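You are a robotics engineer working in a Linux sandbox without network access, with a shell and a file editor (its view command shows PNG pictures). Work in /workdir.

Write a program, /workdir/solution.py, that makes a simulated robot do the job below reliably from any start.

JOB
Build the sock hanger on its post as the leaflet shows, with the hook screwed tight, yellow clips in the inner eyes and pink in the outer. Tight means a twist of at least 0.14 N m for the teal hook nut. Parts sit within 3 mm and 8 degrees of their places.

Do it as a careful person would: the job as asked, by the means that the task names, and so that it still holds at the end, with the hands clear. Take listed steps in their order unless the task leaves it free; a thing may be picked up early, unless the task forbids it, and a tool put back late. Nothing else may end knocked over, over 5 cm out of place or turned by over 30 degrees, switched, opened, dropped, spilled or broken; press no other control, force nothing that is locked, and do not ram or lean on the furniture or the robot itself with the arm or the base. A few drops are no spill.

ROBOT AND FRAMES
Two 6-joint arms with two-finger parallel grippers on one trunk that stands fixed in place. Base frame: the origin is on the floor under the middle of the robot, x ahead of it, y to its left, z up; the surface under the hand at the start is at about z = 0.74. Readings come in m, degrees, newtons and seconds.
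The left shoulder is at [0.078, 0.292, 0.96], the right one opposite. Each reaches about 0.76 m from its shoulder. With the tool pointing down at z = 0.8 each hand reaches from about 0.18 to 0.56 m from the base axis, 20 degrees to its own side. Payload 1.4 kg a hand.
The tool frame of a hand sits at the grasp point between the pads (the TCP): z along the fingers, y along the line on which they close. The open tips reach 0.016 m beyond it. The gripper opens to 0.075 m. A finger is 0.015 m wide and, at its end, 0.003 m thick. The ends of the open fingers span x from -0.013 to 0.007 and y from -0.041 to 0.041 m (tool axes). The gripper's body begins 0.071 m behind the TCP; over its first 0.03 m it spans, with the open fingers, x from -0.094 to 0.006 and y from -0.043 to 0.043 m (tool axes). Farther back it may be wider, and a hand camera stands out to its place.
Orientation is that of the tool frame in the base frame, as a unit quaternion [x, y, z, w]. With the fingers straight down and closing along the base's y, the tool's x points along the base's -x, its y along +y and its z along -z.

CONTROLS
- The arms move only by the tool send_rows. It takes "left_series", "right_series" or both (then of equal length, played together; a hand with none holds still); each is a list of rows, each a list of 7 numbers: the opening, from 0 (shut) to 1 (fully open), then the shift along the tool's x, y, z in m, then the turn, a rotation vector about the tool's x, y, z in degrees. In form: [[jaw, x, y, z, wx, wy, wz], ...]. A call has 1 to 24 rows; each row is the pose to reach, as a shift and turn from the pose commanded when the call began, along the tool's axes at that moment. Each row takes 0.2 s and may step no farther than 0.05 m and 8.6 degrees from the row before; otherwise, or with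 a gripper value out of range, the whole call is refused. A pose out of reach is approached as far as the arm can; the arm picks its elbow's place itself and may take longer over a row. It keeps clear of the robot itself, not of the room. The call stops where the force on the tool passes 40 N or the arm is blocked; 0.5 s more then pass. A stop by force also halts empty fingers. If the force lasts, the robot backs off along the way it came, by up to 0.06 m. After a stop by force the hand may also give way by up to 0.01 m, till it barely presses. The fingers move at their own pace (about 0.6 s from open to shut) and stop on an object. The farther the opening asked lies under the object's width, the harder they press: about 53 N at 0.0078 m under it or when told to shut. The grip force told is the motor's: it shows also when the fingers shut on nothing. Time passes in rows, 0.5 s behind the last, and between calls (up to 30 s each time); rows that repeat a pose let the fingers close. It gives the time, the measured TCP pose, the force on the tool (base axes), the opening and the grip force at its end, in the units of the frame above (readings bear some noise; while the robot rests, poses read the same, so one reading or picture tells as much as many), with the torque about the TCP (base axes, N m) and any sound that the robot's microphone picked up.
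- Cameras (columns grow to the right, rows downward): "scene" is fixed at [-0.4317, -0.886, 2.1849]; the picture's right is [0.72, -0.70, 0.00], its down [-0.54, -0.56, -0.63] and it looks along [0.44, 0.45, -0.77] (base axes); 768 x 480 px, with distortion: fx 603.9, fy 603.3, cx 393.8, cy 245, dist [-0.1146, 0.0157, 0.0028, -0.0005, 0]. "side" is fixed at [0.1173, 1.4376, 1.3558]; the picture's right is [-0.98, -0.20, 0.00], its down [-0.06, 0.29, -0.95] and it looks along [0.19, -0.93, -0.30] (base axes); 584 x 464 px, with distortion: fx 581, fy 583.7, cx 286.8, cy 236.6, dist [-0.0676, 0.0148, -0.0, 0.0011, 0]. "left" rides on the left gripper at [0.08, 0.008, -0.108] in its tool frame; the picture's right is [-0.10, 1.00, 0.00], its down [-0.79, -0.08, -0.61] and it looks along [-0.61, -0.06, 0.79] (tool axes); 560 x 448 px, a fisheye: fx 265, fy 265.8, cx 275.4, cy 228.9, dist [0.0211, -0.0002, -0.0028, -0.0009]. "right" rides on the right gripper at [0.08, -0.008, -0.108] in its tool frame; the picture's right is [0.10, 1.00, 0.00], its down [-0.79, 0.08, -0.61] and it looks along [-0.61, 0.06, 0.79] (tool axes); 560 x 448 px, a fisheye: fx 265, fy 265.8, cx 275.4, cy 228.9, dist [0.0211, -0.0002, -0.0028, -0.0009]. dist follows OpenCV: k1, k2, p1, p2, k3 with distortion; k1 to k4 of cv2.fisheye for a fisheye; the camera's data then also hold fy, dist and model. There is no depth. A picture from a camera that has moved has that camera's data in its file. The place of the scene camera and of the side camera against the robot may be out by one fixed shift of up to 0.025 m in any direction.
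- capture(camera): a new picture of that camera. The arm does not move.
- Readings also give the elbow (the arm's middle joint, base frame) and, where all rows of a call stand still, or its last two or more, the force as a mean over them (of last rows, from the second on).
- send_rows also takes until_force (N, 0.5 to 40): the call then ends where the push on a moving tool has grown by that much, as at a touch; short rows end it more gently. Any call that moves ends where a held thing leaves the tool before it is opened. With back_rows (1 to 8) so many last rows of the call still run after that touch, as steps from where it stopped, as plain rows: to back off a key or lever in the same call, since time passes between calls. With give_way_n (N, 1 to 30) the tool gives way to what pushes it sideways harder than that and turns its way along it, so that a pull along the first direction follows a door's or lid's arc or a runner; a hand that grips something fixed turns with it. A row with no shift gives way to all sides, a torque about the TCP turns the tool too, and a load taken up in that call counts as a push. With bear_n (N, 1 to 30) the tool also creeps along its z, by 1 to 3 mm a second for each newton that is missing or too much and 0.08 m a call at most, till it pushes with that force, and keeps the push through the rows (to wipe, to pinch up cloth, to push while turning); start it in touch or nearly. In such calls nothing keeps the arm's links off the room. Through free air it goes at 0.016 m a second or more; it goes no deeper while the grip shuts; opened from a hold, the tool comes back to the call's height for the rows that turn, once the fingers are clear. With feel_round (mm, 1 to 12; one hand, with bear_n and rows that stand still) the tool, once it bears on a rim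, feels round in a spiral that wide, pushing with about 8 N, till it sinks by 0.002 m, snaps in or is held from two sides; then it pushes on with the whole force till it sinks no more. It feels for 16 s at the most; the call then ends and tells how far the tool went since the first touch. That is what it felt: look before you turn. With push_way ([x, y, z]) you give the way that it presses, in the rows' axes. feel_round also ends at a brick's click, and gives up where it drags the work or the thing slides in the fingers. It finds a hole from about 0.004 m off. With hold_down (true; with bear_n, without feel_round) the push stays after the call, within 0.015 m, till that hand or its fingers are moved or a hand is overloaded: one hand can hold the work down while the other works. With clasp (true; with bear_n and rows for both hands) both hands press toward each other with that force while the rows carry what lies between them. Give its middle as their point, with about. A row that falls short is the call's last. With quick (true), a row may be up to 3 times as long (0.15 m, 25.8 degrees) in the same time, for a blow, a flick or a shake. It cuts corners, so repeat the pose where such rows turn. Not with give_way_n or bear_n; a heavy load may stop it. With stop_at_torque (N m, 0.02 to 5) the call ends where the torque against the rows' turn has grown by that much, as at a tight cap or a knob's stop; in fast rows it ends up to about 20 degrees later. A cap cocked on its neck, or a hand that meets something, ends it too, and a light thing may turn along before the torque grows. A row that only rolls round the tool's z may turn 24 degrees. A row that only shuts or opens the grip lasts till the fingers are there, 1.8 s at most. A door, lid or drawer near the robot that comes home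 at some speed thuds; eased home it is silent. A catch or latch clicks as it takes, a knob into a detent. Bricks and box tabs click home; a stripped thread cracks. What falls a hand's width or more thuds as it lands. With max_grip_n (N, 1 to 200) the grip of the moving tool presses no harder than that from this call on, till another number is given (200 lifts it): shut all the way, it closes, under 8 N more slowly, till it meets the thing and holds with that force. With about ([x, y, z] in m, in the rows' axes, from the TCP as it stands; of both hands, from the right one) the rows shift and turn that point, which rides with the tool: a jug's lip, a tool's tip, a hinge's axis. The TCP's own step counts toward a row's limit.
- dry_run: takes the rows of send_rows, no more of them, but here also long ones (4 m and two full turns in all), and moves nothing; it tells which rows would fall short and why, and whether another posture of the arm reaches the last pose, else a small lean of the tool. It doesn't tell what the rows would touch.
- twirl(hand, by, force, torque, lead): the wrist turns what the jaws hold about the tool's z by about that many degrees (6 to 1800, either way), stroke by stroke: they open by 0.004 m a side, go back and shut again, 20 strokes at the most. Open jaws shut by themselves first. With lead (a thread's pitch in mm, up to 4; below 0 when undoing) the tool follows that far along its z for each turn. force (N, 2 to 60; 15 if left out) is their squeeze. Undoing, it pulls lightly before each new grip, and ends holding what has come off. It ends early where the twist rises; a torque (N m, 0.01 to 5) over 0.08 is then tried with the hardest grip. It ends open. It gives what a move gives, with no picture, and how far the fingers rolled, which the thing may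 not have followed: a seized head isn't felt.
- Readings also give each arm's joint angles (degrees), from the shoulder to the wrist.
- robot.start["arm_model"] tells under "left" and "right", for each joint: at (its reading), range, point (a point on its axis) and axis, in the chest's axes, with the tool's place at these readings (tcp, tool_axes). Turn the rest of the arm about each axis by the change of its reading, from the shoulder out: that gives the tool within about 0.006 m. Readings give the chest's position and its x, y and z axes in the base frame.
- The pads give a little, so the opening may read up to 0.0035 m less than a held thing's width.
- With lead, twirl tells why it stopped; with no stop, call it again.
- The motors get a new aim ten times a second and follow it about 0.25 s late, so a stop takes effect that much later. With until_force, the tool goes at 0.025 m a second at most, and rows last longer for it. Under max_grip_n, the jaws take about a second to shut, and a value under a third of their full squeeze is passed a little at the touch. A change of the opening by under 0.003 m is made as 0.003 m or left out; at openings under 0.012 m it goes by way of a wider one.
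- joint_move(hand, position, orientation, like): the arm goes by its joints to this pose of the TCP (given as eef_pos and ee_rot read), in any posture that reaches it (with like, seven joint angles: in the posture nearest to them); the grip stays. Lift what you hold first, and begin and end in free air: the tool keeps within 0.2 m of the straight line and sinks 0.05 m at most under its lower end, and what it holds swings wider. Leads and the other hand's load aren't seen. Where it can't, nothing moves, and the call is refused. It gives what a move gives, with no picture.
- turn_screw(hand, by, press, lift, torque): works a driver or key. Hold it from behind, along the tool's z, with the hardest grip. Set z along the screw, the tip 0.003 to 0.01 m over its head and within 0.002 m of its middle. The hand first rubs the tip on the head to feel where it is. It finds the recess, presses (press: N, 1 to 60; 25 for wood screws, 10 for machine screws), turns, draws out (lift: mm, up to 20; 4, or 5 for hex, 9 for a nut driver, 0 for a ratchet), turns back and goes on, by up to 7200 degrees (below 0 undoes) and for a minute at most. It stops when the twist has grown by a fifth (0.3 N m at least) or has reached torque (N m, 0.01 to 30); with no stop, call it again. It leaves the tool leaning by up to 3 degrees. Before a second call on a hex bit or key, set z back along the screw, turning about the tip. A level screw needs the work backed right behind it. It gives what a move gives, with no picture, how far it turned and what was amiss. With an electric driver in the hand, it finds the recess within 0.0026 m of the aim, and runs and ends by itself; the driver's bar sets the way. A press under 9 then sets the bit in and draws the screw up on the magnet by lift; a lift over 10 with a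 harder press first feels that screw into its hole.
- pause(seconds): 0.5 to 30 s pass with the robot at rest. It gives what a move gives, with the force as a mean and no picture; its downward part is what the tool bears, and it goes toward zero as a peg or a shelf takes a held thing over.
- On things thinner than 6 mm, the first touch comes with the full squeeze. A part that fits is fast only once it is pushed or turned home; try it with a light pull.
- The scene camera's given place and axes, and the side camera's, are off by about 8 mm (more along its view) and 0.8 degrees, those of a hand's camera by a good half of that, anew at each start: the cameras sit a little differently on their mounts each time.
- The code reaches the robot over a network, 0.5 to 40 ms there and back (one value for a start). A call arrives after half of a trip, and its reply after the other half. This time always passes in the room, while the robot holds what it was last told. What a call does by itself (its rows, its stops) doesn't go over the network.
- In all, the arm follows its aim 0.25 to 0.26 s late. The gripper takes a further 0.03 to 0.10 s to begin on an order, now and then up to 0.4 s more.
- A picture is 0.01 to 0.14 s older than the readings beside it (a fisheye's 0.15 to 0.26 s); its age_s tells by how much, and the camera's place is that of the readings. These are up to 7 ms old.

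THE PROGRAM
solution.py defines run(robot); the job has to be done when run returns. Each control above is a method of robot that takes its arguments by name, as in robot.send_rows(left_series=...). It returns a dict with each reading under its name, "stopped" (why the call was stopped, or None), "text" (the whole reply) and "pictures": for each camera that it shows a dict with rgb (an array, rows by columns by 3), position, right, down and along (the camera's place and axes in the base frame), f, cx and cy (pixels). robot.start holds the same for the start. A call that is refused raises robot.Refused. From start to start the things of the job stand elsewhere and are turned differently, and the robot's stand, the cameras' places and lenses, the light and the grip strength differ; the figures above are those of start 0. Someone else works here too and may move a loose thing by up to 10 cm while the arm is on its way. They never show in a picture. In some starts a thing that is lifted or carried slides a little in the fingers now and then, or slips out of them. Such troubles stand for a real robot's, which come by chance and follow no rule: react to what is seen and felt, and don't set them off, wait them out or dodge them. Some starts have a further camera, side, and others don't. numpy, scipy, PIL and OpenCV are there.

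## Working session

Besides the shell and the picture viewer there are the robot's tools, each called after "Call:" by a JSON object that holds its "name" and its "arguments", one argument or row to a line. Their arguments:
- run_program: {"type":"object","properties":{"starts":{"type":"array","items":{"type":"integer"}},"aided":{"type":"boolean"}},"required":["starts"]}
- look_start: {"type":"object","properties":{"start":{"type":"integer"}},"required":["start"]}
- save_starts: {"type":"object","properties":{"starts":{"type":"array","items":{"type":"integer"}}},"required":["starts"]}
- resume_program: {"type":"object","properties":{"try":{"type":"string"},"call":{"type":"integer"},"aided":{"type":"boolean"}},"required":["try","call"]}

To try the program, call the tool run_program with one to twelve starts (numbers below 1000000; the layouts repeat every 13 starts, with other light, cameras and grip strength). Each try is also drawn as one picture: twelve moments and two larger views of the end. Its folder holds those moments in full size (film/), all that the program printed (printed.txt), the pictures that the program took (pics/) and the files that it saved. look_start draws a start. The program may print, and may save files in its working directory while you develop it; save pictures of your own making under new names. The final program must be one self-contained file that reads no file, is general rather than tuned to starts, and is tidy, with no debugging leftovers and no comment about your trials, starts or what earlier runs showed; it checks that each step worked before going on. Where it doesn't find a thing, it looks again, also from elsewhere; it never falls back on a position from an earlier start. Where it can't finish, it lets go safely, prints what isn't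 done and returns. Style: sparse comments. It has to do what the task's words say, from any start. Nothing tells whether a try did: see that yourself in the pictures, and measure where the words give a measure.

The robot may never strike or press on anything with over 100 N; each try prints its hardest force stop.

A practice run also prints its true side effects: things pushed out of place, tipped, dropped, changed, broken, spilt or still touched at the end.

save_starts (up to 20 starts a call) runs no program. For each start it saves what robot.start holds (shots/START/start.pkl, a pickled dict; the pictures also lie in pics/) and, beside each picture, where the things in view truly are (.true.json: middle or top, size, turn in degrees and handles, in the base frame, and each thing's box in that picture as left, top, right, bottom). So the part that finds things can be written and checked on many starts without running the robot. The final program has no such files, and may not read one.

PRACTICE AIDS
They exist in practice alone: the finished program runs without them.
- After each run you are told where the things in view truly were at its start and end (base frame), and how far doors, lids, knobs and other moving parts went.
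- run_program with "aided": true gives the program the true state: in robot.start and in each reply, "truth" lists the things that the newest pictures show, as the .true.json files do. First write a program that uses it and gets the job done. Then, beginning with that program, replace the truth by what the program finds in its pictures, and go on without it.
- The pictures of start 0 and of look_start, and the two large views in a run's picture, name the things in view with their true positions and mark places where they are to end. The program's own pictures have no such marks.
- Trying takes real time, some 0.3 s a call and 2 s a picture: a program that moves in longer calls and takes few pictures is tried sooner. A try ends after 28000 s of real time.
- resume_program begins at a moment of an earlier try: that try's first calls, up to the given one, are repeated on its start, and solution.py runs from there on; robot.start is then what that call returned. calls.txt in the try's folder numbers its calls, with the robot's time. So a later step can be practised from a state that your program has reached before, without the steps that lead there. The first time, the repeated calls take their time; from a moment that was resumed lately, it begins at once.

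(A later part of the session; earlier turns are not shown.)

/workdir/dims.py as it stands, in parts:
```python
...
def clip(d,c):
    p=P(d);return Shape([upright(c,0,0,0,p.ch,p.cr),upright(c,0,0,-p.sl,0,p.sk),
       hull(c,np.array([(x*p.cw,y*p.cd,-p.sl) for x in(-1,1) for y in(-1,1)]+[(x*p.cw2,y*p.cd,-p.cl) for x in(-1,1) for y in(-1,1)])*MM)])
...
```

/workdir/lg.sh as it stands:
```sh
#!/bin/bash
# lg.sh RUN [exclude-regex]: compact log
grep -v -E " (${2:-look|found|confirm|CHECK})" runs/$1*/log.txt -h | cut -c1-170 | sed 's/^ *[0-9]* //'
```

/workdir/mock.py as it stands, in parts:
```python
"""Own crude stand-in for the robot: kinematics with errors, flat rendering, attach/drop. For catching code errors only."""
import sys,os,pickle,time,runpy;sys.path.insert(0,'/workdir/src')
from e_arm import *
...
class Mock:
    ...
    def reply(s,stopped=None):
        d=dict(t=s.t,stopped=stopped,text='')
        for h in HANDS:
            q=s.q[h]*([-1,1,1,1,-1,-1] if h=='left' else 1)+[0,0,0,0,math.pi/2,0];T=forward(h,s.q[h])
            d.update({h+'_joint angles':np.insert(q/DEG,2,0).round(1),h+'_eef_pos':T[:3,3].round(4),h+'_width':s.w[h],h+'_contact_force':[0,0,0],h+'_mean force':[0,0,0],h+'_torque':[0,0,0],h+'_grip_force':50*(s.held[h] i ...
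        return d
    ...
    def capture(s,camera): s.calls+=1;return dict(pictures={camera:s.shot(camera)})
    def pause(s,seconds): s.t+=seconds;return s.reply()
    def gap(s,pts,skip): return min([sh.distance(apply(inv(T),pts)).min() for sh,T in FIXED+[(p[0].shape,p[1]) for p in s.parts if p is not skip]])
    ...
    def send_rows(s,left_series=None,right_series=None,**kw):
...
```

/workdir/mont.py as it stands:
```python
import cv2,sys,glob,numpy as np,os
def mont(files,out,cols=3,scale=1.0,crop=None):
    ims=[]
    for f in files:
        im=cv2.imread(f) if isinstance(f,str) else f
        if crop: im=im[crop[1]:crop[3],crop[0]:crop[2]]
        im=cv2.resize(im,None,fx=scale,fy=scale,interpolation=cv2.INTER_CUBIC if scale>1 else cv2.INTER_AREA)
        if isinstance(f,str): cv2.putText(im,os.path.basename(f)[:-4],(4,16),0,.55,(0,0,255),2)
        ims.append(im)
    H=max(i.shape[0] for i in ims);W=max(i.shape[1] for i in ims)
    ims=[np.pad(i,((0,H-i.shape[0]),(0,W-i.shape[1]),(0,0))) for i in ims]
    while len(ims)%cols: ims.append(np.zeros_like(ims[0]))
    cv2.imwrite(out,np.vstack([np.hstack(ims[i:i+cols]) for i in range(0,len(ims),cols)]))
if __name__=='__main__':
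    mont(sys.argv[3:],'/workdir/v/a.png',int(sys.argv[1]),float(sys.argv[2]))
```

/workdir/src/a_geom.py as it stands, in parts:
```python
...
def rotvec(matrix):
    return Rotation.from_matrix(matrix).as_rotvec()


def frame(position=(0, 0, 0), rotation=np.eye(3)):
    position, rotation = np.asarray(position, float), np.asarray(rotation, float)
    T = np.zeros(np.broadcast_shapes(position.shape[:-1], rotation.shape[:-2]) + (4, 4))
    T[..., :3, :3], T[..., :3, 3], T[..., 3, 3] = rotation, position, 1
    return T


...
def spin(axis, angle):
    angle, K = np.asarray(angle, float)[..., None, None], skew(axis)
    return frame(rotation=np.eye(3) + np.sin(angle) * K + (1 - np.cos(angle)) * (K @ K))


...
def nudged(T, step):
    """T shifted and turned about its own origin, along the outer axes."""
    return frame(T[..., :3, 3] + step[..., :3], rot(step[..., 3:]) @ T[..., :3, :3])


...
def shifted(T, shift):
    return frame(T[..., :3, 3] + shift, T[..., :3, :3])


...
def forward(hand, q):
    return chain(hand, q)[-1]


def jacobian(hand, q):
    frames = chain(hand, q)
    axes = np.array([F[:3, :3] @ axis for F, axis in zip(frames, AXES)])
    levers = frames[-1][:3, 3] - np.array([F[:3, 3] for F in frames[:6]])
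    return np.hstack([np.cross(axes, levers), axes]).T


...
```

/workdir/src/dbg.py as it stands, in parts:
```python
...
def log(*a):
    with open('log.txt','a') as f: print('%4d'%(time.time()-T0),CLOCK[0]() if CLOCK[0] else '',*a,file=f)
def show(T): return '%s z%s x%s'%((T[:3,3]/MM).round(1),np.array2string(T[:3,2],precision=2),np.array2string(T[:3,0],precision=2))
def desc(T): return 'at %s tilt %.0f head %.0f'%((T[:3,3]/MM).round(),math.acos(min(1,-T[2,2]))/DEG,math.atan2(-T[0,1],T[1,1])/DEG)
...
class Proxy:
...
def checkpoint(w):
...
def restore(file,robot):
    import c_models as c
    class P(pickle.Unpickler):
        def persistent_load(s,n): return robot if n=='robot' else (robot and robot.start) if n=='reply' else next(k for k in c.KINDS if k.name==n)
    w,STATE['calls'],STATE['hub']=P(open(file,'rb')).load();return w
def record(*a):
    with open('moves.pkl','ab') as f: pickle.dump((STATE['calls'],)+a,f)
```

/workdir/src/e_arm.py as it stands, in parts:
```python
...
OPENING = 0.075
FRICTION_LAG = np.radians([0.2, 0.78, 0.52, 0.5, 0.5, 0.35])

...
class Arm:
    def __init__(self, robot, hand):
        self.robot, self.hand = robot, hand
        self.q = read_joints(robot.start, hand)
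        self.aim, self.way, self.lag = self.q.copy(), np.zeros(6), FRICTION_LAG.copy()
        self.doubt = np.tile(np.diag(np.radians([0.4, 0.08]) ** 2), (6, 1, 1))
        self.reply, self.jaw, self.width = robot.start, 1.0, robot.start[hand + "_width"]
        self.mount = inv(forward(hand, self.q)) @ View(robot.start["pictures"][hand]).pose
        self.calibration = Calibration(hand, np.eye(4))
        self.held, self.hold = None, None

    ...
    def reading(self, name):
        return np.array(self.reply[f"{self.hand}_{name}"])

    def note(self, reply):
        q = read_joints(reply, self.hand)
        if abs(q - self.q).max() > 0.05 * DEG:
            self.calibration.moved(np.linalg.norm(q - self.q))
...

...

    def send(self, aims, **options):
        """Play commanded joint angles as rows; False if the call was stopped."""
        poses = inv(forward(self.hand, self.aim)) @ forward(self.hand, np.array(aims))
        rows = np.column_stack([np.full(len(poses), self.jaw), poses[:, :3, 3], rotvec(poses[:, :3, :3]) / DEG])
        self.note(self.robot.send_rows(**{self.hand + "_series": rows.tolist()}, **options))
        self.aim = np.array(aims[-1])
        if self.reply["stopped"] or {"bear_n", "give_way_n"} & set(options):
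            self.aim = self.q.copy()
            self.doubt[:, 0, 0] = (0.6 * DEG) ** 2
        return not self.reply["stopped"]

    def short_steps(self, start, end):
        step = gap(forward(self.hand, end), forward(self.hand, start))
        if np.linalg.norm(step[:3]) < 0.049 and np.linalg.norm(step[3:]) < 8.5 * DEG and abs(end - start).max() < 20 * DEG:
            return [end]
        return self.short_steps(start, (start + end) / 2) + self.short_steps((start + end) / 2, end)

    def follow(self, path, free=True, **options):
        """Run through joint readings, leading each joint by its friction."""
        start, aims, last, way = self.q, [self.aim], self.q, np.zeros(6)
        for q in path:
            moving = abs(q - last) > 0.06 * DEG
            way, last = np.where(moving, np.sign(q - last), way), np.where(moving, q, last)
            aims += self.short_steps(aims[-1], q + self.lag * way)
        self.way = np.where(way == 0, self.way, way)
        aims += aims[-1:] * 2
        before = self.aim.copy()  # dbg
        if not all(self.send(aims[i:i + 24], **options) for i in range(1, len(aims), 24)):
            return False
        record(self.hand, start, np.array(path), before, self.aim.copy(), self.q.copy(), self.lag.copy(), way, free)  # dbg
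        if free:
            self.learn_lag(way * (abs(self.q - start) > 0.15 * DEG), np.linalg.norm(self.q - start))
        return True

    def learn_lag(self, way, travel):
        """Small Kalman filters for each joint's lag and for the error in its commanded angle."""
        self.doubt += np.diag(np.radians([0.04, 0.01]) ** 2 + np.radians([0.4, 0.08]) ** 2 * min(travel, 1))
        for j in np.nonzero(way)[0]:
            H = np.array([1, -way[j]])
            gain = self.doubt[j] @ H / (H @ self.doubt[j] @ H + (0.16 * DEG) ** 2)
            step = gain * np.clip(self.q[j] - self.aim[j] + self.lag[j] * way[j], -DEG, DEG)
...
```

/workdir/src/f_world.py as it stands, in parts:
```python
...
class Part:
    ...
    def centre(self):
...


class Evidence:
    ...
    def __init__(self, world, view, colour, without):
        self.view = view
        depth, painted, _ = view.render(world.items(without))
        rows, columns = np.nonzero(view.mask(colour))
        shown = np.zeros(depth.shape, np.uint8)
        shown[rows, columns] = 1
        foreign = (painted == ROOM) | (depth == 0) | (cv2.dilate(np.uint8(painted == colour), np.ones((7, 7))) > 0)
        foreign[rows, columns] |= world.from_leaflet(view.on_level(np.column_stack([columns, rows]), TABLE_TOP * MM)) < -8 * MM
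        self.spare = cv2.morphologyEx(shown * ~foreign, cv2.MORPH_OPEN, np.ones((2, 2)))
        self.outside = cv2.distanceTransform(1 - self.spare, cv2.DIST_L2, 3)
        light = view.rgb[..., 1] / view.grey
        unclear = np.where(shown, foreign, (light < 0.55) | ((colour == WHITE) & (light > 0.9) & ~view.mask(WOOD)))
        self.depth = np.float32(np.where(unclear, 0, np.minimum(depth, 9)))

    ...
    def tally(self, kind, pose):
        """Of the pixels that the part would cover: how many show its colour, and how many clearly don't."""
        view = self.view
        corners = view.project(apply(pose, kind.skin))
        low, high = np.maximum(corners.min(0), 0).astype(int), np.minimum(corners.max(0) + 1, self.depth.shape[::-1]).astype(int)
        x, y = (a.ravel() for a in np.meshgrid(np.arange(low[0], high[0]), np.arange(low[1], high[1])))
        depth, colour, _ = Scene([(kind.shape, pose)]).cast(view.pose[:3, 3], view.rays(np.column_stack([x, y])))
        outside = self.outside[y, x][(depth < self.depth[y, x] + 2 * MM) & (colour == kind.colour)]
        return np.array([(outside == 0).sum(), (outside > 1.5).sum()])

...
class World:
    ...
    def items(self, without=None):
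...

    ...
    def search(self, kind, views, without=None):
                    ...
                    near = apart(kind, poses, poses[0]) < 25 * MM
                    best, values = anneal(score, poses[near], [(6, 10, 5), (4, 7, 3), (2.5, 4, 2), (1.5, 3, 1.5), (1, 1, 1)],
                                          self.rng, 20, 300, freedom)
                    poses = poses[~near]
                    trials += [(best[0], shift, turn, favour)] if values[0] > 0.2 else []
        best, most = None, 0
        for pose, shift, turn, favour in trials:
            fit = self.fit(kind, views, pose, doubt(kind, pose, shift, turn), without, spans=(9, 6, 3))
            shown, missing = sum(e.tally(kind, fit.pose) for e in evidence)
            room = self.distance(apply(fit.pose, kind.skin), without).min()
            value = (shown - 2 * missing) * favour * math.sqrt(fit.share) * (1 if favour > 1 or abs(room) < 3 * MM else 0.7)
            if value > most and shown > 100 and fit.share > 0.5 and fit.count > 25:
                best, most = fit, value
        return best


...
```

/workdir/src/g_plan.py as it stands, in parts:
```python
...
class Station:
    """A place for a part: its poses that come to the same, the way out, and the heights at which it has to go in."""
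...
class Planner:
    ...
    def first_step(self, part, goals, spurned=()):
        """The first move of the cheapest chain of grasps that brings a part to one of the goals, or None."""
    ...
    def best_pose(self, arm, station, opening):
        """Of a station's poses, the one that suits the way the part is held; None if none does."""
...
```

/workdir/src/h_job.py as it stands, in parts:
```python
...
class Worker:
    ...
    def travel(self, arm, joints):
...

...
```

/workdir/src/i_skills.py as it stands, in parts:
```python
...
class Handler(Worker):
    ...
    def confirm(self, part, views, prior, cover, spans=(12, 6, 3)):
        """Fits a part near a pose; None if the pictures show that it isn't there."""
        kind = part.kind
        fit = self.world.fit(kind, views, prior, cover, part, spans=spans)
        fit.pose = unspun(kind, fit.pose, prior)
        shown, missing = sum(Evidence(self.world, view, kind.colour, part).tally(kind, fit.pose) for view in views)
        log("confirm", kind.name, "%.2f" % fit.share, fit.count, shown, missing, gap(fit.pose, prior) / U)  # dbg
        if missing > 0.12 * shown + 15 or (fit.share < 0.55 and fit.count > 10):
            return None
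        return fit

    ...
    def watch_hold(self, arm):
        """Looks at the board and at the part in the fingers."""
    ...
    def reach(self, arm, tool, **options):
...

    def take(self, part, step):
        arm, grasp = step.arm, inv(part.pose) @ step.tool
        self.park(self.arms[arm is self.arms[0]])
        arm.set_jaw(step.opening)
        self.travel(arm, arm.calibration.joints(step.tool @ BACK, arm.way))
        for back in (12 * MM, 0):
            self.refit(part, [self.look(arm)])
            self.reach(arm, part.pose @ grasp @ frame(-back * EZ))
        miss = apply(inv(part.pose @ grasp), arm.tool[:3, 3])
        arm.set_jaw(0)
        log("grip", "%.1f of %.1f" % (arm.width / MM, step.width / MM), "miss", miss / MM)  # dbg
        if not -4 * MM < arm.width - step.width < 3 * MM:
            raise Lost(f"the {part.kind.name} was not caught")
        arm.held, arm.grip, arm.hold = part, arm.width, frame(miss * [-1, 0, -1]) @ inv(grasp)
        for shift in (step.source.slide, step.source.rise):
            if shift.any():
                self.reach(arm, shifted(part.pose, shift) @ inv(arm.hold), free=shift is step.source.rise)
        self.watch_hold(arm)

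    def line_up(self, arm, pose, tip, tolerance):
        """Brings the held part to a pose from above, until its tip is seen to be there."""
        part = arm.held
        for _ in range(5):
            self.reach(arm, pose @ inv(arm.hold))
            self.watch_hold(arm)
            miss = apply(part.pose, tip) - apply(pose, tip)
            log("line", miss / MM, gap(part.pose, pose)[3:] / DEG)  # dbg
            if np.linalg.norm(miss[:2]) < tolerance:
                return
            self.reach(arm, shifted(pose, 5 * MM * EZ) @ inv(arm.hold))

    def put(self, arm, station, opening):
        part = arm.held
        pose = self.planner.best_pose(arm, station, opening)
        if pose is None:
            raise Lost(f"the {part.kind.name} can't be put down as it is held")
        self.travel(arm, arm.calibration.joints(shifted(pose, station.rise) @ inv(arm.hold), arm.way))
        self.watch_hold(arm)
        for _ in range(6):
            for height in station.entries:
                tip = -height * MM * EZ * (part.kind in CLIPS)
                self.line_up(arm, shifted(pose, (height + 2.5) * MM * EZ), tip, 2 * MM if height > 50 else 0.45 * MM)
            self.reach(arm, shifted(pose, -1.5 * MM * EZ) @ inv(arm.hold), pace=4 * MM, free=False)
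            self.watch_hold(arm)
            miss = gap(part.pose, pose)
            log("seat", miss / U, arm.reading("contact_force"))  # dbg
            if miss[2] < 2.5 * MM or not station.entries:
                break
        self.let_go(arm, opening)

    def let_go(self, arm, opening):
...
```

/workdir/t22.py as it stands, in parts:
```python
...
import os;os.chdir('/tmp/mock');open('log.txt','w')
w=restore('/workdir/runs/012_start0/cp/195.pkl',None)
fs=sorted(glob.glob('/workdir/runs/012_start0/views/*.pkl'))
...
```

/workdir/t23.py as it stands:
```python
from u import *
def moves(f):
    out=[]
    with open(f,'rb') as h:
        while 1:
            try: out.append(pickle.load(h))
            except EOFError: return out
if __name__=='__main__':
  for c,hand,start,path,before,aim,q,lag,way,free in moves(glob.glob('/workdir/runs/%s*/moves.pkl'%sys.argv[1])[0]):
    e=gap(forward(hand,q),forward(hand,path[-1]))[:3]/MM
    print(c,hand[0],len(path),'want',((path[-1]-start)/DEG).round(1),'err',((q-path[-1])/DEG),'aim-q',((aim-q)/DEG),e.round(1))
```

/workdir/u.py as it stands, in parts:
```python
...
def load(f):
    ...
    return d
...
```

Call:
{"name": "run_program", "arguments": {
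  "starts": [0]
}}

```text
start 0: the program ran to its end; ended at 239 s after 123 calls; force stops 0; side effects: none; picture: runs/015_start0/film.png
truly, at the start (base frame, m): teal hanger arm middle [0.35, 0.21, 0.764], turned 0.0 degrees; yellow sock clip middle [0.33, -0.365, 0.794], turned -90.0 degrees; pink sock clip middle [0.33, -0.419, 0.794], turned -90.0 degrees; teal hanger arm middle [0.35, 0.153, 0.764], turned 0.0 degrees; yellow sock clip middle [0.33, -0.473, 0.794], turned -90.0 degrees; pink sock clip middle [0.33, -0.527, 0.794], turned -90.0 degrees; teal hanger arm middle [0.35, 0.096, 0.764], turned 0.0 degrees; yellow sock clip middle [0.44, -0.419, 0.794], turned -90.0 degrees; pink sock clip middle [0.44, -0.365, 0.794], turned -90.0 degrees; teal hanger arm middle [0.35, 0.039, 0.764], turned 0.0 degrees; yellow sock clip middle [0.44, -0.527, 0.794], turned -90.0 degrees; pink sock clip middle [0.44, -0.473, 0.794], turned -90.0 degrees; white clamp disc middle [0.49, 0.075, 0.761], turned -90.0 degrees; teal hook nut middle [0.466, 0.224, 0.759], turned 94.0 degrees; hanger hub middle [0.425, -0.16, 0.82], turned -90.0 degrees; brown work board middle [0.405, -0.16, 0.778], turned -90.0 degrees
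truly, at the end (base frame, m): teal hanger arm middle [0.35, 0.21, 0.764], turned 0.0 degrees; yellow sock clip middle [0.33, -0.365, 0.794], turned -90.0 degrees; pink sock clip middle [0.33, -0.419, 0.794], turned -90.0 degrees; teal hanger arm middle [0.35, 0.153, 0.764], turned 0.0 degrees; yellow sock clip middle [0.33, -0.473, 0.794], turned -90.0 degrees; pink sock clip middle [0.33, -0.527, 0.794], turned -90.0 degrees; teal hanger arm middle [0.35, 0.096, 0.764], turned 0.0 degrees; yellow sock clip middle [0.44, -0.419, 0.794], turned -90.0 degrees; pink sock clip middle [0.44, -0.365, 0.794], turned -90.0 degrees; teal hanger arm middle [0.35, 0.039, 0.764], turned 0.0 degrees; yellow sock clip middle [0.44, -0.527, 0.794], turned -90.0 degrees; pink sock clip middle [0.44, -0.473, 0.794], turned -90.0 degrees; white clamp disc middle [0.49, 0.075, 0.761], turned -90.0 degrees; teal hook nut middle [0.466, 0.224, 0.759], turned 94.0 degrees; hanger hub middle [0.425, -0.16, 0.82], turned -90.0 degrees
```

```bash
cd /workdir; cat > t24.py <<'E'
from u import *
D=pickle.load(open('runs/015_start0/id.pkl','rb'));last=None
for tag,full,q,t,st in D[:64]:
    if tag!='wait' or abs(q-last).max()>.06*DEG:
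        print('%-6s'%tag,(q/DEG).round().astype(int)[1:4],'mv',((q-(q if last is None else last))/DEG).round(1)[:5],'aim-q',(full[-1]-q)/DEG,st or '')
    last=q
E
python3 t24.py
```

```text
init   [15 84 81] mv [0. 0. 0. 0. 0.] aim-q [ 0.38 -0.34 -0.84  0.57 -0.4   0.68] 
sweep  [44 58 71] mv [ 24.3  29.3 -26.4 -10.6  -2.6] aim-q [-0.22  0.75 -0.79 -0.39 -0.6  -0.74] 
glide0 [45 64 64] mv [ 0.1  0.5  5.9 -6.3 -0.2] aim-q [-0.06  0.47  0.76 -0.77 -0.42 -0.43] 
sweep  [27 86 63] mv [-36.2 -18.1  22.3  -1.9   3.5] aim-q [ 0.53  0.61 -0.67 -0.44  0.59  0.5 ] 
glide0 [29 90 57] mv [ 0.1  2.   3.5 -5.4  0. ] aim-q [ 0.31  0.58  0.89 -1.02  0.55  0.42] 
sweep  [24 97 40] mv [  2.9  -4.8   7.4 -16.8 -46.9] aim-q [ 0.55  0.7  -0.84 -0.62  0.15  0.69] 
glide1 [ 26 101  34] mv [ 0.2  2.1  3.9 -6.3 -0.5] aim-q [ 0.32  0.85  0.32 -0.52 -0.37  0.3 ] 
sweep  [ 22 105  31] mv [47.5 -4.3  4.3 -2.9 91.3] aim-q [-0.27  0.72 -0.39 -0.52 -0.15 -0.13] 
glide1 [ 25 106  24] mv [-3.2  3.1  0.3 -6.9 -1.2] aim-q [-0.21  0.56  0.22 -0.31 -0.25 -0.37] 
wait   [ 25 106  24] mv [ 0. -0.  0.  0.  0.] aim-q [-0.22  0.56  0.21 -0.32 -0.25 -0.47] 
sweep  [18 98 49] mv [-51.5  -7.   -7.3  24.5 -65.8] aim-q [ 0.26  0.55  0.46 -0.89  0.18  0.26] 
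glide2 [ 19 103  42] mv [-0.   1.6  4.5 -6.5 -0.4] aim-q [ 0.07  0.63  0.69 -0.89 -0.43 -0.34] 
sweep  [42 67 59] mv [ 71.9  22.2 -36.   16.5  61.8] aim-q [-0.24  0.42  0.95 -0.83 -0.18 -0.24] 
glide2 [42 70 53] mv [-2.4  0.9  3.3 -6.1 -0.5] aim-q [-0.16  1.06  0.28 -0.75 -0.26 -0.19] 
sweep  [ 11 109  40] mv [-19.7 -31.3  39.  -12.4  -2.7] aim-q [-0.24  0.88 -0.09  0.07 -0.72 -0.25] 
glide0 [ 14 113  34] mv [-0.   2.4  3.8 -5.9 -0.6] aim-q [-0.01  0.65  0.62 -0.75 -0.13  0.35] 
wait   [ 14 113  34] mv [ 0.   0.   0.1 -0.1 -0. ] aim-q [-0.04  0.61  0.56 -0.64 -0.13  0.35] 
sweep  [16 99 47] mv [ 25.6   2.  -14.   12.8 -33.4] aim-q [ 0.04  1.08  0.07 -0.17 -0.23 -0.45] 
glide0 [ 19 101  42] mv [ 0.1  3.7  2.  -5.3  0.3] aim-q [-0.03  0.81  0.18 -0.44  0.4  -0.33] 
sweep  [  9 112  42] mv [-96.  -10.1  10.9   0.7 -40.5] aim-q [ 0.18  0.41  0.76 -0.4   0.17  0.09] 
glide1 [ 12 116  36] mv [-0.1  2.3  4.3 -6.1 -0.4] aim-q [ 0.04  0.41  0.94 -1.08 -0.44 -0.12] 
sweep  [ -7 135  31] mv [  9.5 -18.2  18.3  -5.   -7. ] aim-q [ 0.12  0.67  0.05 -0.19  0.27  0.56] 
wait   [ -7 135  31] mv [ 0.1  0.   0.  -0.   0. ] aim-q [ 0.04  0.64  0.03 -0.19  0.25  0.56] 
glide1 [ -3 137  22] mv [ 4.6  3.3  2.2 -9.6  1.8] aim-q [ 0.23  0.57  0.51 -0.83  0.38  0.59] 
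sweep  [-11 128  41] mv [51.1 -7.8 -9.  19.  55.4] aim-q [-0.27  1.03 -0.02 -0.31 -0.16 -0.35] 
glide2 [ -8 133  34] mv [-0.   2.7  4.9 -7.1  0.6] aim-q [-0.26  0.35  0.54 -0.68  0.23  0.  ] 
wait   [ -8 133  34] mv [-0.1  0.   0.  -0.1 -0. ] aim-q [-0.16  0.35  0.5  -0.62  0.24  0.01] 
sweep  [-28 149  16] mv [ 21.4 -19.6  15.9 -17.8  -9.8] aim-q [-0.32  1.06 -0.07 -0.71 -0.3  -0.47] 
glide2 [-19 149   7] mv [-0.8  9.   0.1 -8.6 -0.6] aim-q [ 0.08  0.33 -0.55 -1.05  0.03 -0.06] 
sweep  [  9 116  20] mv [-43.4  27.6 -33.   12.9  17.2] aim-q [ 0.1   0.78 -0.66 -0.25  0.59  0.78] 
glide0 [ 11 119  14] mv [-0.3  2.7  3.1 -6.3  0.1] aim-q [-0.03  0.68  0.57 -0.81  0.51  0.47] 
sweep  [22 93 61] mv [ 50.4  11.  -25.6  47.  -12. ] aim-q [-0.12  0.96  0.3  -0.49 -0.31 -0.43] 
glide0 [24 97 55] mv [-0.6  2.2  3.8 -6.   0.3] aim-q [-0.14  0.84  0.46 -0.6   0.35 -0.24] 
sweep  [40 64 71] mv [-62.6  15.9 -32.5  16.8  -4.5] aim-q [ 0.23  0.34 -0.06 -0.46 -0.28  0.28] 
glide1 [41 71 65] mv [-0.   0.4  6.4 -6.3  0.4] aim-q [ 0.07  0.53  0.43 -0.58  0.34 -0.23] 
sweep  [ -1 125  23] mv [ -8.6 -42.1  53.7 -41.8  -9.2] aim-q [ 0.06  0.75  0.74 -0.81  0.15  0.22] 
wait   [ -1 125  23] mv [-0.   0.   0.   0.  -0.1] aim-q [ 0.07  0.74  0.73 -0.81  0.25  0.22] 
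glide1 [  4 125  17] mv [ 0.5  5.9  0.6 -5.7  0.4] aim-q [ 0.15  0.64  0.32 -1.1   0.18  0.41] 
sweep  [  6 117  18] mv [29.   2.  -8.3  0.8 -1. ] aim-q [-0.02  0.75 -0.04 -0.74 -0.33 -0.22] 
glide2 [  9 121  11] mv [ 0.3  2.8  3.7 -6.9  0.4] aim-q [ 0.11  0.48  0.63 -0.85  0.3   0.38] 
sweep  [20 97 60] mv [ 17.5  10.5 -23.4  48.5   3.6] aim-q [-0.2   1.09 -0.43 -0.04 -0.26 -0.36] 
glide2 [ 22 100  55] mv [ 0.3  2.6  3.  -5.2  0.4] aim-q [ 0.11  0.66  0.73 -1.07  0.38  0.31] 
sweep  [  6 115  45] mv [-60.1 -16.1  14.5  -9.4 -27.2] aim-q [ 0.33  0.76  0.69 -0.98  0.06  0.85] 
glide0 [  9 119  38] mv [ 0.3  2.3  4.7 -7.  -0.3] aim-q [-0.01  0.79  0.52 -0.89 -0.61  0.54] 
```

```bash
cd /workdir; grep -A22 -E "^--- (198|199|201) " runs/013_start0/replies.txt | grep -v -E "left|chest|elbow|grip_f|width" | cut -c1-250; cat > t24.py <<'E'
from u import *
D=pickle.load(open('runs/015_start0/id.pkl','rb'));last=None;R={}
for tag,full,q,t,st in D:
    if tag[:5]=='glide':
        way=np.sign(q-last)*(abs(q-last)>.15*DEG);R.setdefault(tag,[]).append((full[-1]-q,way,q,full[-1]-full[0]))
    last=q
A=sum(R.values(),[]);d=np.array([a[0] for a in A]);w=np.array([a[1] for a in A]);lag=(d*w).sum(0)/abs(w).sum(0);print('lag',lag/DEG)
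r=(d-lag*w)*abs(w);print(r.std(0)/DEG);print(np.corrcoef(r.T)[1:4,1:4])
for k,v in R.items():
    e=np.array([spin(EZ,-q[0])[:3,:3]@(jacobian('right',q)@((d-lag*w)*abs(w)))[:3] for d,w,q,_ in v])/MM;print(k,e.mean(0),e.std(0))
Q=np.array([a[2] for a in A]);o=np.argsort(Q[:,2]);print(np.c_[Q[o,1:4],r[o,1:4]].__truediv__(DEG)[::2].round(2))
E
python3 t24.py
```

```text
--- 198 send_rows {} 
 t: 326.6
right_eef_pos: [0.4806, 0.0794, 0.863]
right_ee_rot: [-0.432, 0.876, 0.083, 0.198]
right_contact_force: [-3.7, -3.5, -0.7]
right_mean force: [-3.82, -4.34, -0.32]
right_torque: [-0.05, -0.04, 0.03]
right_joint angles: [42.0, 62.7, 0.0, 36.7, 56.0, 87.0, -9.9]
right joints allow a turn about the tool's z of: [130.0, -110.0]
--- 199 send_rows {} 
 t: 328.3
right_eef_pos: [0.4813, 0.0776, 0.8062]
right_ee_rot: [-0.433, 0.878, 0.082, 0.188]
right_contact_force: [2.2, 1.5, -0.6]
right_mean force: [1.57, 1.9, 0.98]
right_torque: [-0.06, 0.06, -0.06]
right_joint angles: [41.7, 64.9, 0.0, 45.1, 46.6, 86.8, -10.1]
right joints allow a turn about the tool's z of: [130.0, -110.0]
--- 201 send_rows {} 
 t: 330.6
right_eef_pos: [0.4883, 0.0832, 0.7972]
right_ee_rot: [-0.432, 0.877, 0.083, 0.193]
right_contact_force: [-4.4, -4.2, 0.0]
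right_mean force: [-4.85, -4.06, 0.01]
right_torque: [0.01, 0.0, -0.06]
right_joint angles: [41.7, 68.1, 0.0, 41.1, 46.7, 86.8, -10.1]
right joints allow a turn about the tool's z of: [130.0, -110.0]
lag [-5.35 -1.03 -4.41 -0.45 -0.12 -1.04]
[14.19  8.45 13.18 11.25  5.42  7.42]
[[ 1.   -0.09 -0.12]
 [-0.09  1.   -0.91]
 [-0.12 -0.91  1.  ]]
glide0 [ -3.41 -19.97 -53.  ] [42.19 60.44 60.63]
glide1 [ -1.85 -24.73 -68.16] [55.02 92.48 84.06]
glide2 [  3.27 -13.46 -69.55] [37.75 43.7  66.04]
[[ 30.75  36.37  76.9   -0.16  50.12 -33.23]
 [ 23.05  45.33  86.3    0.8   47.02 -28.62]
 [ -1.28  58.    77.99  51.33   0.14  -6.77]
 [ 37.66  62.02  60.35   0.     0.    -0.  ]
 [ 24.06  67.92  86.45   8.61  10.48 -23.02]
 [ 40.66  70.89  65.02   1.56   4.84  -1.03]
 [ 33.61  80.01  47.1    1.93   4.25  -1.17]
 [ 24.4   96.99  54.59   1.87   4.87  -1.05]
 [ 22.38 100.19  54.7    1.69   5.13  -1.52]
 [ 25.92 100.89  34.09   1.88   4.73  -0.98]
 [ 19.31 102.83  42.32   1.66   5.1   -1.35]
 [ 13.62 112.94  34.42   1.68   5.03  -1.2 ]
 [ 11.54 116.21  36.34   1.44   5.35  -1.53]
 [  8.66 119.41  38.23   1.82   4.93  -1.35]
 [  4.48 125.16  17.48   1.67   4.72  -1.56]
 [ -5.4  131.49  37.69   1.65   4.75  -1.11]
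 [ -5.23 134.45  13.48   1.38   5.1   -1.39]
 [ -3.32 136.7   21.71   1.6    4.92  -1.29]]
```

```bash
cd /workdir; cat > t24.py <<'E'
from u import *
D=pickle.load(open('runs/015_start0/id.pkl','rb'));last=None;n=0
for i,(tag,full,q,t,st) in enumerate(D):
    if abs(full[-1]-q).max()>1.6*DEG and n<5: n+=1;print(i,tag,t,st,'\n',(full/DEG).round()[::max(1,len(full)//5)],(full[-1]/DEG).round(),'\n q',(q/DEG).round(1))
E
python3 t24.py | head -40
```

```text
88 sweep 183.3 None 
 [[ -8.  17. 115.   9.  14.  17.]
 [  3.  21. 104.  19.  13.  19.]
 [ 14.  25.  94.  29.  12.  21.]
 [ 25.  30.  83.  40.  12.  23.]
 [ 36.  34.  72.  50.  11.  25.]
 [ 47.  38.  62.  60.  10.  27.]] [49. 43. 61. 58.  9. 25.] 
 q [48.4 37.7 62.  60.4 10.2 26.5]
89 glide1 184.1 None 
 [[49. 43. 61. 58.  9. 25.]
 [48. 39. 63. 59. 10. 26.]
 [49. 39. 63. 58. 10. 26.]
 [49. 40. 64. 57.  9. 26.]
 [49. 41. 65. 55.  9. 26.]
 [49. 42. 66. 54.  9. 25.]
 [49. 42. 67. 52.  9. 25.]
 [49. 43. 67. 51.  9. 25.]
 [49. 43. 67. 51.  9. 25.]] [49. 43. 67. 51.  9. 25.] 
 q [48.4 37.7 62.  60.3 10.2 26.5]
90 wait 185.2 None 
 [[49. 43. 67. 51.  9. 25.]
 [49. 43. 67. 51.  9. 25.]
 [49. 43. 67. 51.  9. 25.]
 [49. 43. 67. 51.  9. 25.]] [49. 43. 67. 51.  9. 25.] 
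 q [48.4 37.7 62.  60.3 10.2 26.5]
91 sweep 187.7 None 
 [[ 49.  43.  67.  51.   9.  25.]
 [ 44.  27.  85.  47.  18.  31.]
 [ 39.  11. 102.  42.  27.  38.]
 [ 33.  -5. 120.  38.  35.  45.]
 [ 28. -22. 138.  34.  44.  51.]] [ 26. -13. 141.  22.  42.  48.] 
 q [ 26.8 -22.1 132.2  41.1  43.8  52.3]
92 wait 188.8 None 
 [[ 26. -13. 141.  22.  42.  48.]
 [ 26. -13. 141.  22.  42.  48.]
 [ 26. -13. 141.  22.  42.  48.]
 [ 26. -13. 141.  22.  42.  48.]] [ 26. -13. 141.  22.  42.  48.] 
 q [ 26.7 -22.1 132.3  41.1  43.8  52.2]
```

```bash
cd /workdir; cat > t24.py <<'E'
from u import *
D=pickle.load(open('runs/015_start0/id.pkl','rb'))[:88];last=None;R={}
for tag,full,q,t,st in D:
    if tag[:5] in('glide','sweep'):
        way=np.sign(full[-1]-full[-2])*(abs(full[-1]-full[-2])>.002*DEG)*(abs(q-last)>.15*DEG);R.setdefault(tag,[]).append((full[-1]-q,way,q,full[-1]-full[0]))
    last=q
A=sum([v for k,v in R.items() if k!='sweep'],[]);d=np.array([a[0] for a in A]);w=np.array([a[1] for a in A]);lag=(d*w).sum(0)/abs(w).sum(0);print('lag',lag/DEG)
r=(d-lag*w)*abs(w);print(r.std(0)/DEG);print(np.corrcoef(r.T)[1:4,1:4])
for k,v in R.items():
    e=np.array([spin(EZ,-q[0])[:3,:3]@(jacobian('right',q)@((d-lag*w)*abs(w)))[:3] for d,w,q,_ in v])/MM;print(k,e.mean(0),e.std(0))
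Q=np.array([a[2] for a in A]);o=np.argsort(Q[:,2]);print(np.c_[Q[o,1:4],r[o,1:4]].__truediv__(DEG)[::2].round(2))
E
python3 t24.py
```

```text
lag [0.16 0.64 0.48 0.78 0.37 0.37]
[0.08 0.2  0.25 0.25 0.11 0.12]
[[ 1.   -0.56  0.39]
 [-0.56  1.   -0.44]
 [ 0.39 -0.44  1.  ]]
sweep [0.31 0.34 1.04] [1.71 1.29 1.66]
glide0 [-0.44  0.15 -0.21] [0.49 0.45 0.73]
glide1 [-0.94  0.17 -0.18] [1.95 0.55 1.48]
glide2 [-0.08  0.2  -0.29] [0.63 0.51 1.42]
[[ 46.43  58.41  65.1   -0.39   0.31  -0.04]
 [ 42.48  70.08  52.69   0.42  -0.2    0.03]
 [ 33.61  80.01  47.1    0.26  -0.     0.07]
 [ 24.4   96.99  54.59   0.2   -0.02   0.18]
 [ 22.22 100.31  49.4    0.19  -0.28   0.27]
 [ 19.3  101.02  41.81   0.17  -0.31   0.33]
 [ 24.71 105.55  24.26  -0.08   0.71   0.47]
 [ 16.41 115.17   9.88  -0.27   0.46  -0.58]
 [ 11.24 118.71  13.59   0.04   0.08  -0.03]
 [  9.32 120.61  11.4   -0.16   0.15  -0.07]
 [ -3.29 130.59  43.79  -0.02  -0.25   0.53]
 [ -8.4  132.59  33.59  -0.29   0.06   0.1 ]
 [ -3.32 136.7   21.71  -0.07   0.03  -0.05]]
```

```bash
cd /workdir; python3 - <<'E'
p='src/e_arm.py';s=open(p).read()
a=s.index("    def send(self");
s=s[:a]+'''    def send(self, aims, **options):
        """Plays commanded joint angles as rows; False if the call was stopped."""
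        poses = inv(forward(self.hand, self.aim)) @ forward(self.hand, np.array(aims))
        rows = np.column_stack([np.full(len(poses), self.jaw), poses[:, :3, 3], rotvec(poses[:, :3, :3]) / DEG])
        self.note(self.robot.send_rows(**{self.hand + "_series": rows.tolist()}, **options))
        self.aim = np.array(aims[-1])
        if self.reply["stopped"] or "bear_n" in options:
            self.relax()
        return not self.reply["stopped"]

    def relax(self):
        """Commands the pose that the arm has, so that it stops pressing and its command is known again."""
        reply, self.aim = self.reply, self.q.copy()
        pose = forward(self.hand, self.aim)
        self.note(self.robot.joint_move(hand=self.hand, position=pose[:3, 3].tolist(), like=list(reply[self.hand + "_joint angles"]),
                                        orientation=Rotation.from_matrix(pose[:3, :3]).as_quat().tolist()))
        self.reply = {**self.reply, "stopped": reply["stopped"], "text": reply["text"]}

    def short_steps(self, start, end):
        step = gap(forward(self.hand, end), forward(self.hand, start))
        if np.linalg.norm(step[:3]) < 0.049 and np.linalg.norm(step[3:]) < 8.5 * DEG and abs(end - start).max() < 20 * DEG:
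            return [end]
        return self.short_steps(start, (start + end) / 2) + self.short_steps((start + end) / 2, end)

    def follow(self, path, free=True, **options):
        """Runs through joint readings, leading each joint by its friction; False if it didn't get there."""
        start, aims, last, way = self.q, [self.aim], self.q, np.zeros(6)
        for q in path:
            moving = abs(q - last) > 0.06 * DEG
            way, last = np.where(moving, np.sign(q - last), way), np.where(moving, q, last)
            aims += self.short_steps(aims[-1], q + self.lead(way))
        self.way = np.where(way == 0, self.way, way)
        aims += aims[-1:]
        before = self.aim.copy()  # dbg
        if not all(self.send(aims[i:i + 24], **options) for i in range(1, len(aims), 24)):
            return False
        record(self.hand, start, np.array(path), before, self.aim.copy(), self.q.copy(), self.lead(way), way, free)  # dbg
        if free and abs(self.q - path[-1]).max() > 2.5 * DEG:
            self.relax()
            return False
        if free and len(path) > 2:
            joints = np.nonzero(abs(path[-1] - path[-3]) > 0.5 * DEG)[0]
            self.lag[(way[joints] > 0).astype(int), joints] += 0.12 * np.clip(path[-1] - self.q, -0.5 * DEG, 0.5 * DEG)[joints]
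        return True

    def lead(self, way):
        return np.where(way > 0, self.lag[1], self.lag[0]) * abs(way)

    def sweep(self, goal, pace=1.0):
        """Goes to joint readings on a straight line among the joints."""
        poses = forward(self.hand, np.linspace(self.q, goal, 9))
        steps = np.array([gap(b, a) for a, b in zip(poses, poses[1:])])
        length = np.maximum(np.linalg.norm(steps[:, :3], axis=1) / 0.04, np.linalg.norm(steps[:, 3:], axis=1) / (7.5 * DEG))
        count = 1 + int(8 * length.max() / pace)
        shares = np.interp(np.arange(1, count + 3), [0, 1, count + 1, count + 2], [0, 0.3, count - 0.3, count]) / count
        return self.follow(self.q + shares[:, None] * (goal - self.q))

    def glide(self, goal, pace=8 * MM, free=True, **options):
        """Takes the tool straight to a pose."""
        step = gap(self.tool, goal)
        count = max(3, math.ceil(max(np.linalg.norm(step[:3]), np.linalg.norm(step[3:]) * 0.1) / pace))
        change = self.calibration.joints(goal, self.way) - self.calibration.joints(nudged(goal, step * 0.2), self.way)
        way = np.where(abs(change) > 0.012 * DEG, np.sign(change), self.way)
        rests = (1 + np.cos(np.arange(1, count + 1) / count * math.pi)) / 2
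        return self.follow([self.calibration.joints(nudged(goal, step * rest), way) for rest in rests], free, **options)

    def set_jaw(self, width, **options):
        jaw, self.jaw = self.jaw, float(np.clip(width / OPENING, 0, 1))
        if jaw != self.jaw:
            self.send([self.aim], **options)
'''
s=s.replace("FRICTION_LAG = np.radians([0.2, 0.78, 0.52, 0.5, 0.5, 0.35])","FRICTION_LAG = np.radians([0.18, 0.7, 0.5, 0.6, 0.4, 0.35])")
s=s.replace("np.zeros(6), FRICTION_LAG.copy()\n        self.doubt = np.tile(np.diag(np.radians([0.4, 0.08]) ** 2), (6, 1, 1))\n","np.zeros(6), np.outer([-1, 1], FRICTION_LAG)\n")
open(p,'w').write(s)
p='src/f_world.py';s=open(p).read()
s=s.replace('''        """Of the pixels that the part would cover: how many show its colour, and how many clearly don't."""''','''        """Of the pixels that the part would cover: how many show its colour, how many clearly don't, and how many there are."""''')
s=s.replace("return np.array([(outside == 0).sum(), (outside > 1.5).sum()])","return np.array([(outside == 0).sum(), (outside > 1.5).sum(), (depth < self.sight[y, x] + 2 * MM).sum()])")
s=s.replace("        self.depth = np.float32(np.where(unclear, 0, np.minimum(depth, 9)))","        self.sight, self.depth = np.minimum(depth, 9), np.float32(np.where(unclear, 0, np.minimum(depth, 9)))")
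s=s.replace("shown, missing = sum(e.tally","shown, missing, _ = sum(e.tally")
open(p,'w').write(s)
p='src/i_skills.py';s=open(p).read()
s=s.replace("shown, missing = sum(Evi","shown, missing, covered = sum(Evi").replace("missing > 0.12 * shown + 15","missing > 0.12 * covered + 15").replace("fit.count, shown, missing,","fit.count, shown, missing, covered,")
s=s.replace("for _ in range(5):\n            self.reach(arm, pose @","for tries in (2, 1, 0):\n            self.reach(arm, pose @").replace("if np.linalg.norm(miss[:2]) < tolerance:","if np.linalg.norm(miss[:2]) < tolerance or not tries:").replace("shifted(pose, 5 * MM * EZ)","shifted(pose, 10 * MM * EZ)").replace("0.45 * MM","0.9 * MM").replace("pace=4 * MM, free","pace=5 * MM, free")
s=s.replace("for back in (12 * MM, 0):","for back in (16 * MM, 0):")
open(p,'w').write(s)
p='mock.py';s=open(p).read()
s=s.replace("    def pause(","    def joint_move(s,hand,position,orientation,like): s.calls+=1;s.cmd[hand]=frame(position,Rotation.from_quat(orientation).as_matrix());return s.reply()\n    def pause(")
open(p,'w').write(s)
E
cat > solution.py <<'E'
import sys; sys.path.insert(0,'/workdir/src')
from i_skills import *
def run(robot):
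    robot=Proxy(robot);w=restore('/workdir/runs/012_start0/cp/195.pkl',robot)
    for a in w.arms: a.lag=np.outer([-1,1],FRICTION_LAG);a.relax()
    for kind in (DISC,NUT):
        for _ in range(3):
            todo=[p for p in w.world.parts if p.kind is kind and not p.done]
            part=min(todo,key=lambda p:np.linalg.norm(p.centre[:2]))
            goals=[Station(kind,p,entries=ENTRIES[kind],any_turn=kind is NUT) for p in PLACES[kind]]
            step=w.planner.first_step(part,goals);log('STEP',kind.name,step.arm.hand,desc(step.tool),show(step.target.pose),step.cost)
            w.take(part,step);checkpoint(w)
            if kind is NUT and step.target in goals: break
            w.put(step.arm,step.target,step.opening)
            part.done=step.target in goals;checkpoint(w)
            if part.done: break
    arm=step.arm;st=step.target
    pose=w.planner.best_pose(arm,st,step.opening);log(desc(pose@inv(arm.hold)))
    w.travel(arm, arm.calibration.joints(shifted(pose, st.rise) @ inv(arm.hold), arm.way));w.watch_hold(arm)
    w.line_up(arm,shifted(pose,15*MM*EZ),np.zeros(3),.8*MM);checkpoint(w)
    for h in (7,2,-4):
        w.reach(arm,shifted(pose,h*MM*EZ)@inv(arm.hold),pace=3*MM,free=False);w.watch_hold(arm);log('down',h,gap(part.pose,pose)/U,arm.reading('contact_force'))
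    checkpoint(w);arm.relax()
    w.let_go(arm,step.opening);log(show(part.pose));checkpoint(w)
E
python3 -c "
import sys; sys.path.insert(0,'src')
from i_skills import *"
```

```text
(no output)
```

Call:
{"name": "resume_program", "arguments": {
  "try": "012_start0",
  "call": 195,
  "aided": true
}}

```text
start 0: the program crashed; ended at 401 s after 59 calls; force stops 0; side effects: hanger hook is still touched; picture: runs/016_start0/film.png
truly, at the start (base frame, m): teal hanger arm middle [0.35, 0.21, 0.764], turned 0.0 degrees; yellow sock clip middle [0.33, -0.365, 0.794], turned -90.0 degrees; pink sock clip middle [0.33, -0.419, 0.794], turned -90.0 degrees; teal hanger arm middle [0.35, 0.153, 0.764], turned 0.0 degrees; yellow sock clip middle [0.33, -0.473, 0.794], turned -90.0 degrees; pink sock clip middle [0.33, -0.527, 0.794], turned -90.0 degrees; teal hanger arm middle [0.35, 0.096, 0.764], turned 0.0 degrees; yellow sock clip middle [0.44, -0.419, 0.794], turned -90.0 degrees; pink sock clip middle [0.44, -0.365, 0.794], turned -90.0 degrees; teal hanger arm middle [0.35, 0.039, 0.764], turned 0.0 degrees; yellow sock clip middle [0.44, -0.527, 0.794], turned -90.0 degrees; pink sock clip middle [0.44, -0.473, 0.794], turned -90.0 degrees; white clamp disc middle [0.49, 0.075, 0.761], turned -90.0 degrees; teal hook nut middle [0.466, 0.224, 0.759], turned 94.0 degrees; hanger hub middle [0.425, -0.16, 0.82], turned -90.0 degrees; brown work board middle [0.405, -0.16, 0.778], turned -90.0 degrees
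truly, at the end (base frame, m): teal hanger arm middle [0.369, -0.217, 0.822], turned -135.0 degrees; yellow sock clip middle [0.33, -0.365, 0.794], turned -90.0 degrees; pink sock clip middle [0.33, -0.419, 0.794], turned -90.0 degrees; teal hanger arm middle [0.368, -0.103, 0.822], turned 135.0 degrees; yellow sock clip middle [0.33, -0.473, 0.794], turned -90.0 degrees; pink sock clip middle [0.33, -0.527, 0.794], turned -90.0 degrees; teal hanger arm middle [0.482, -0.217, 0.822], turned -45.0 degrees; yellow sock clip middle [0.44, -0.419, 0.794], turned -90.0 degrees; pink sock clip middle [0.44, -0.365, 0.794], turned -90.0 degrees; teal hanger arm middle [0.48, -0.103, 0.822], turned 46.0 degrees; yellow sock clip middle [0.44, -0.527, 0.794], turned -90.0 degrees; pink sock clip middle [0.44, -0.473, 0.794], turned -90.0 degrees; white clamp disc middle [0.425, -0.16, 0.831], turned -88.0 degrees; teal hook nut middle [0.426, -0.158, 0.904], turned 88.0 degrees; hanger hub middle [0.425, -0.16, 0.82], turned -90.0 degrees; brown work board middle [0.405, -0.16, 0.778], turned -90.0 degrees
truly, parts that move: teal gift box left lid wing turns from 90 (shut) to 0 (open) degrees: 0 at the start, 0 to 0 on the way, 0 at the end; teal gift box lid turns from 90 (shut) to 0 (open) degrees: -0 at the start, -0 to -0 on the way, -0 at the end
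Traceback (most recent call last):
  File "solution.py", line 19, in run
    w.travel(arm, arm.calibration.joints(shifted(pose, st.rise) @ inv(arm.hold), arm.way));w.watch_hold(arm)
                                                                                           ~~~~~~~~~~~~^^^^^
  File "/workdir/src/i_skills.py", line 66, in watch_hold
    raise Lost(f"the {part.kind.name} is askew in the fingers")
i_skills.Lost: the hook nut is askew in the fingers
```

```bash
cd /workdir; ./lg.sh 016 | cut -c1-150| tail -42; python3 t23.py 016 | cut -c1-200 | sed 's/aim-q.*] \[/[/' | head -14; grep -A3 -m1 joint_move runs/016*/replies.txt | cut -c1-200
```

```text
c197 t322 STEP clamp disc right at [ 64. 234. 773.] tilt 20 head 48 [  0.   0. 827.] z[0. 0. 1.] x[1. 0. 0.] 7.820082692409866
c206 t334 grip 55.4 of 57.0 miss [-2.  -0.2 -1.6]
c208 t336    TRUTH [ 65. 235. 790.] yaw -90.0 tilt 0 mine-true [0.6 0.8 0. ]
c211 t341    TRUTH [  0.   1. 859.] yaw -88.0 tilt 0 mine-true [-0.   0.1  0. ]
c213 t343    TRUTH [ -1.   0. 853.] yaw -88.0 tilt 0 mine-true [-0.1 -0.  -0.4]
c213 t343 line [-1.1 -0.  -0.9] [ 0.   0.1 -0. ]
c216 t346    TRUTH [ -1.   0. 853.] yaw -88.0 tilt 0 mine-true [-0.2 -0.1  0.2]
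c216 t346 line [-1.2 -0.1 -0.3] [-0.1  0.5 -0. ]
c219 t349    TRUTH [ -1.  -1. 852.] yaw -88.0 tilt 0 mine-true [0.1 0.7 0.1]
c219 t349 line [-0.9 -0.3 -1.4] [-0.1  0.3  0. ]
c221 t351    TRUTH [  0.   0. 831.] yaw -88.0 tilt 0 mine-true [ 0.5  0.3 -0.4]
c221 t351 seat [ 0.5  0.3 -0.4  0.   0.2  0. ] [0.8 0.4 3.2]
c224 t354    TRUTH [  0.   0. 831.] yaw -88.0 tilt 0 mine-true [ 0.5 -0.   0.1]
c224 t354 STEP hook nut left at [ 12. 383. 771.] tilt 2 head 4 [-75.6 336.4 765.5] z[-0.   -0.98 -0.21] x[-1.  0.  0.] 15.104140901228554
c232 t370 grip 26.9 of 27.6 miss [ 1.   0.3 -0.3]
c234 t371    TRUTH [ 38. 385. 785.] yaw 93.0 tilt 100 mine-true [ 0.4 -0.8  0.5]
c236 t377    TRUTH [-79. 299. 783.] yaw 0.0 tilt 102 mine-true [-0.4 -0.2 -0.8]
c238 t379    TRUTH [-78. 298. 760.] yaw 0.0 tilt 102 mine-true [ 0.1  0.3 -0.1]
c238 t379 seat [-2.2  0.6  2.3 -0.5  0.8  0.1] [-1.4  0.9  3.4]
c241 t382    TRUTH [-77. 299. 759.] yaw 0.0 tilt 99 mine-true [0.3 0.4 0.9]
c241 t382 STEP hook nut left at [-75. 323. 773.] tilt 30 head -91 [  0.   0. 835.] z[0. 0. 1.] x[1. 0. 0.] 8.325314300668337
c247 t389 grip 26.9 of 27.6 miss [ 0.4 -0.1 -0.3]
c249 t390    TRUTH [-77. 299. 785.] yaw 0.0 tilt 99 mine-true [ 0.4  0.4 -0. ]
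c249 t390 at [ -9.   0. 848.] tilt 71 head -0
199 r 4 want [ 0.  -2.4 -7.6 10.  -0.  -0. ] err [-0.16  0.01  0.67 -0.42  0.02 -0.11] [-0.9 -1.6 -2.7]
200 r 10 want [ 18.6  27.5 -39.5 -19.1  -5.9  15.8] err [ 0.11 -0.83  1.12 -0.58 -0.03 -0.07] [-1.1  0.5  2.5]
201 r 4 want [ -0.1   1.2   9.5 -10.4   0.    0.1] err [-0.03  0.37 -0.92  0.68  0.05  0.04] [ 0.6 -0.   0.8]
203 r 3 want [-0.1  3.8 -3.5  0.3 -0.2  0. ] err [ 0.   -0.62  0.69 -0.1  -0.06 -0.12] [-0.8 -0.5  2.4]
205 r 3 want [ 0.   4.  -4.3  0.1  0.2  0.1] err [ 0.06  0.54 -1.55  1.02  0.25  0.02] [1.  0.7 2.1]
207 r 4 want [-0.  -1.2 -4.4  5.3 -0.2 -0. ] err [-0.02  0.04 -0.18 -0.07 -0.12  0.02] [0.6 0.7 0.7]
209 r 13 want [-21.2 -53.   69.6 -14.2  -7.4 -22.2] err [ 0.09  0.39 -0.18  0.28  0.02  0.27] [-0.9  0.4 -1.9]
210 r 3 want [-0.1  1.3  3.8 -5.7 -0.  -0.3] err [ 0.    0.2  -0.11  0.24  0.02  0.17] [-0.7 -0.2 -1. ]
212 r 3 want [-0.1  0.4  0.8 -1.1  0.  -0.3] err [ 0.05 -0.03  0.27 -0.06 -0.04  0.06] [-1.4 -0.  -1.1]
214 r 3 want [-0.  -1.  -1.6  2.3  0.1 -0.1] err [ 0.09  0.48  0.15 -0.12 -0.03  0.05] [-1.2  0.3 -3.8]
215 r 3 want [-0.1  0.6  1.1 -2.   0.1 -0. ] err [ 0.04  0.12 -0.12  0.35 -0.04  0.13] [-1.1  0.1 -0.5]
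217 r 3 want [-0.  -1.2 -1.   1.6  0.  -0.1] err [ 0.18  0.15  0.06  0.25  0.05 -0.22] [-1.8  0.3 -1.6]
218 r 3 want [-0.2  0.9  1.2 -2.3 -0.   0.4] err [-0.07  0.13  0.11  0.03 -0.05 -0.06] [-0.7 -0.7 -1.4]
220 r 5 want [ 0.   2.1  2.8 -5.2  0.   0. ] err [ 0.15  0.17 -0.62  0.73  0.06 -0.05] [0.1 1.  1.2]
--- 196 joint_move {'hand': 'left', 'position': [0.2437784844536904, 0.5173719406456426, 1.0267124401078218], 'like': [-50.1, 4.8, 0.0, 87.6, 78.2, 89.7, -0.1], 'orientation': [-0.42040945863129653, 0
 t: 320.8
left_eef_pos: [0.2439, 0.518, 1.0282]
left_ee_rot: [-0.421, 0.903, 0.033, 0.075]
```

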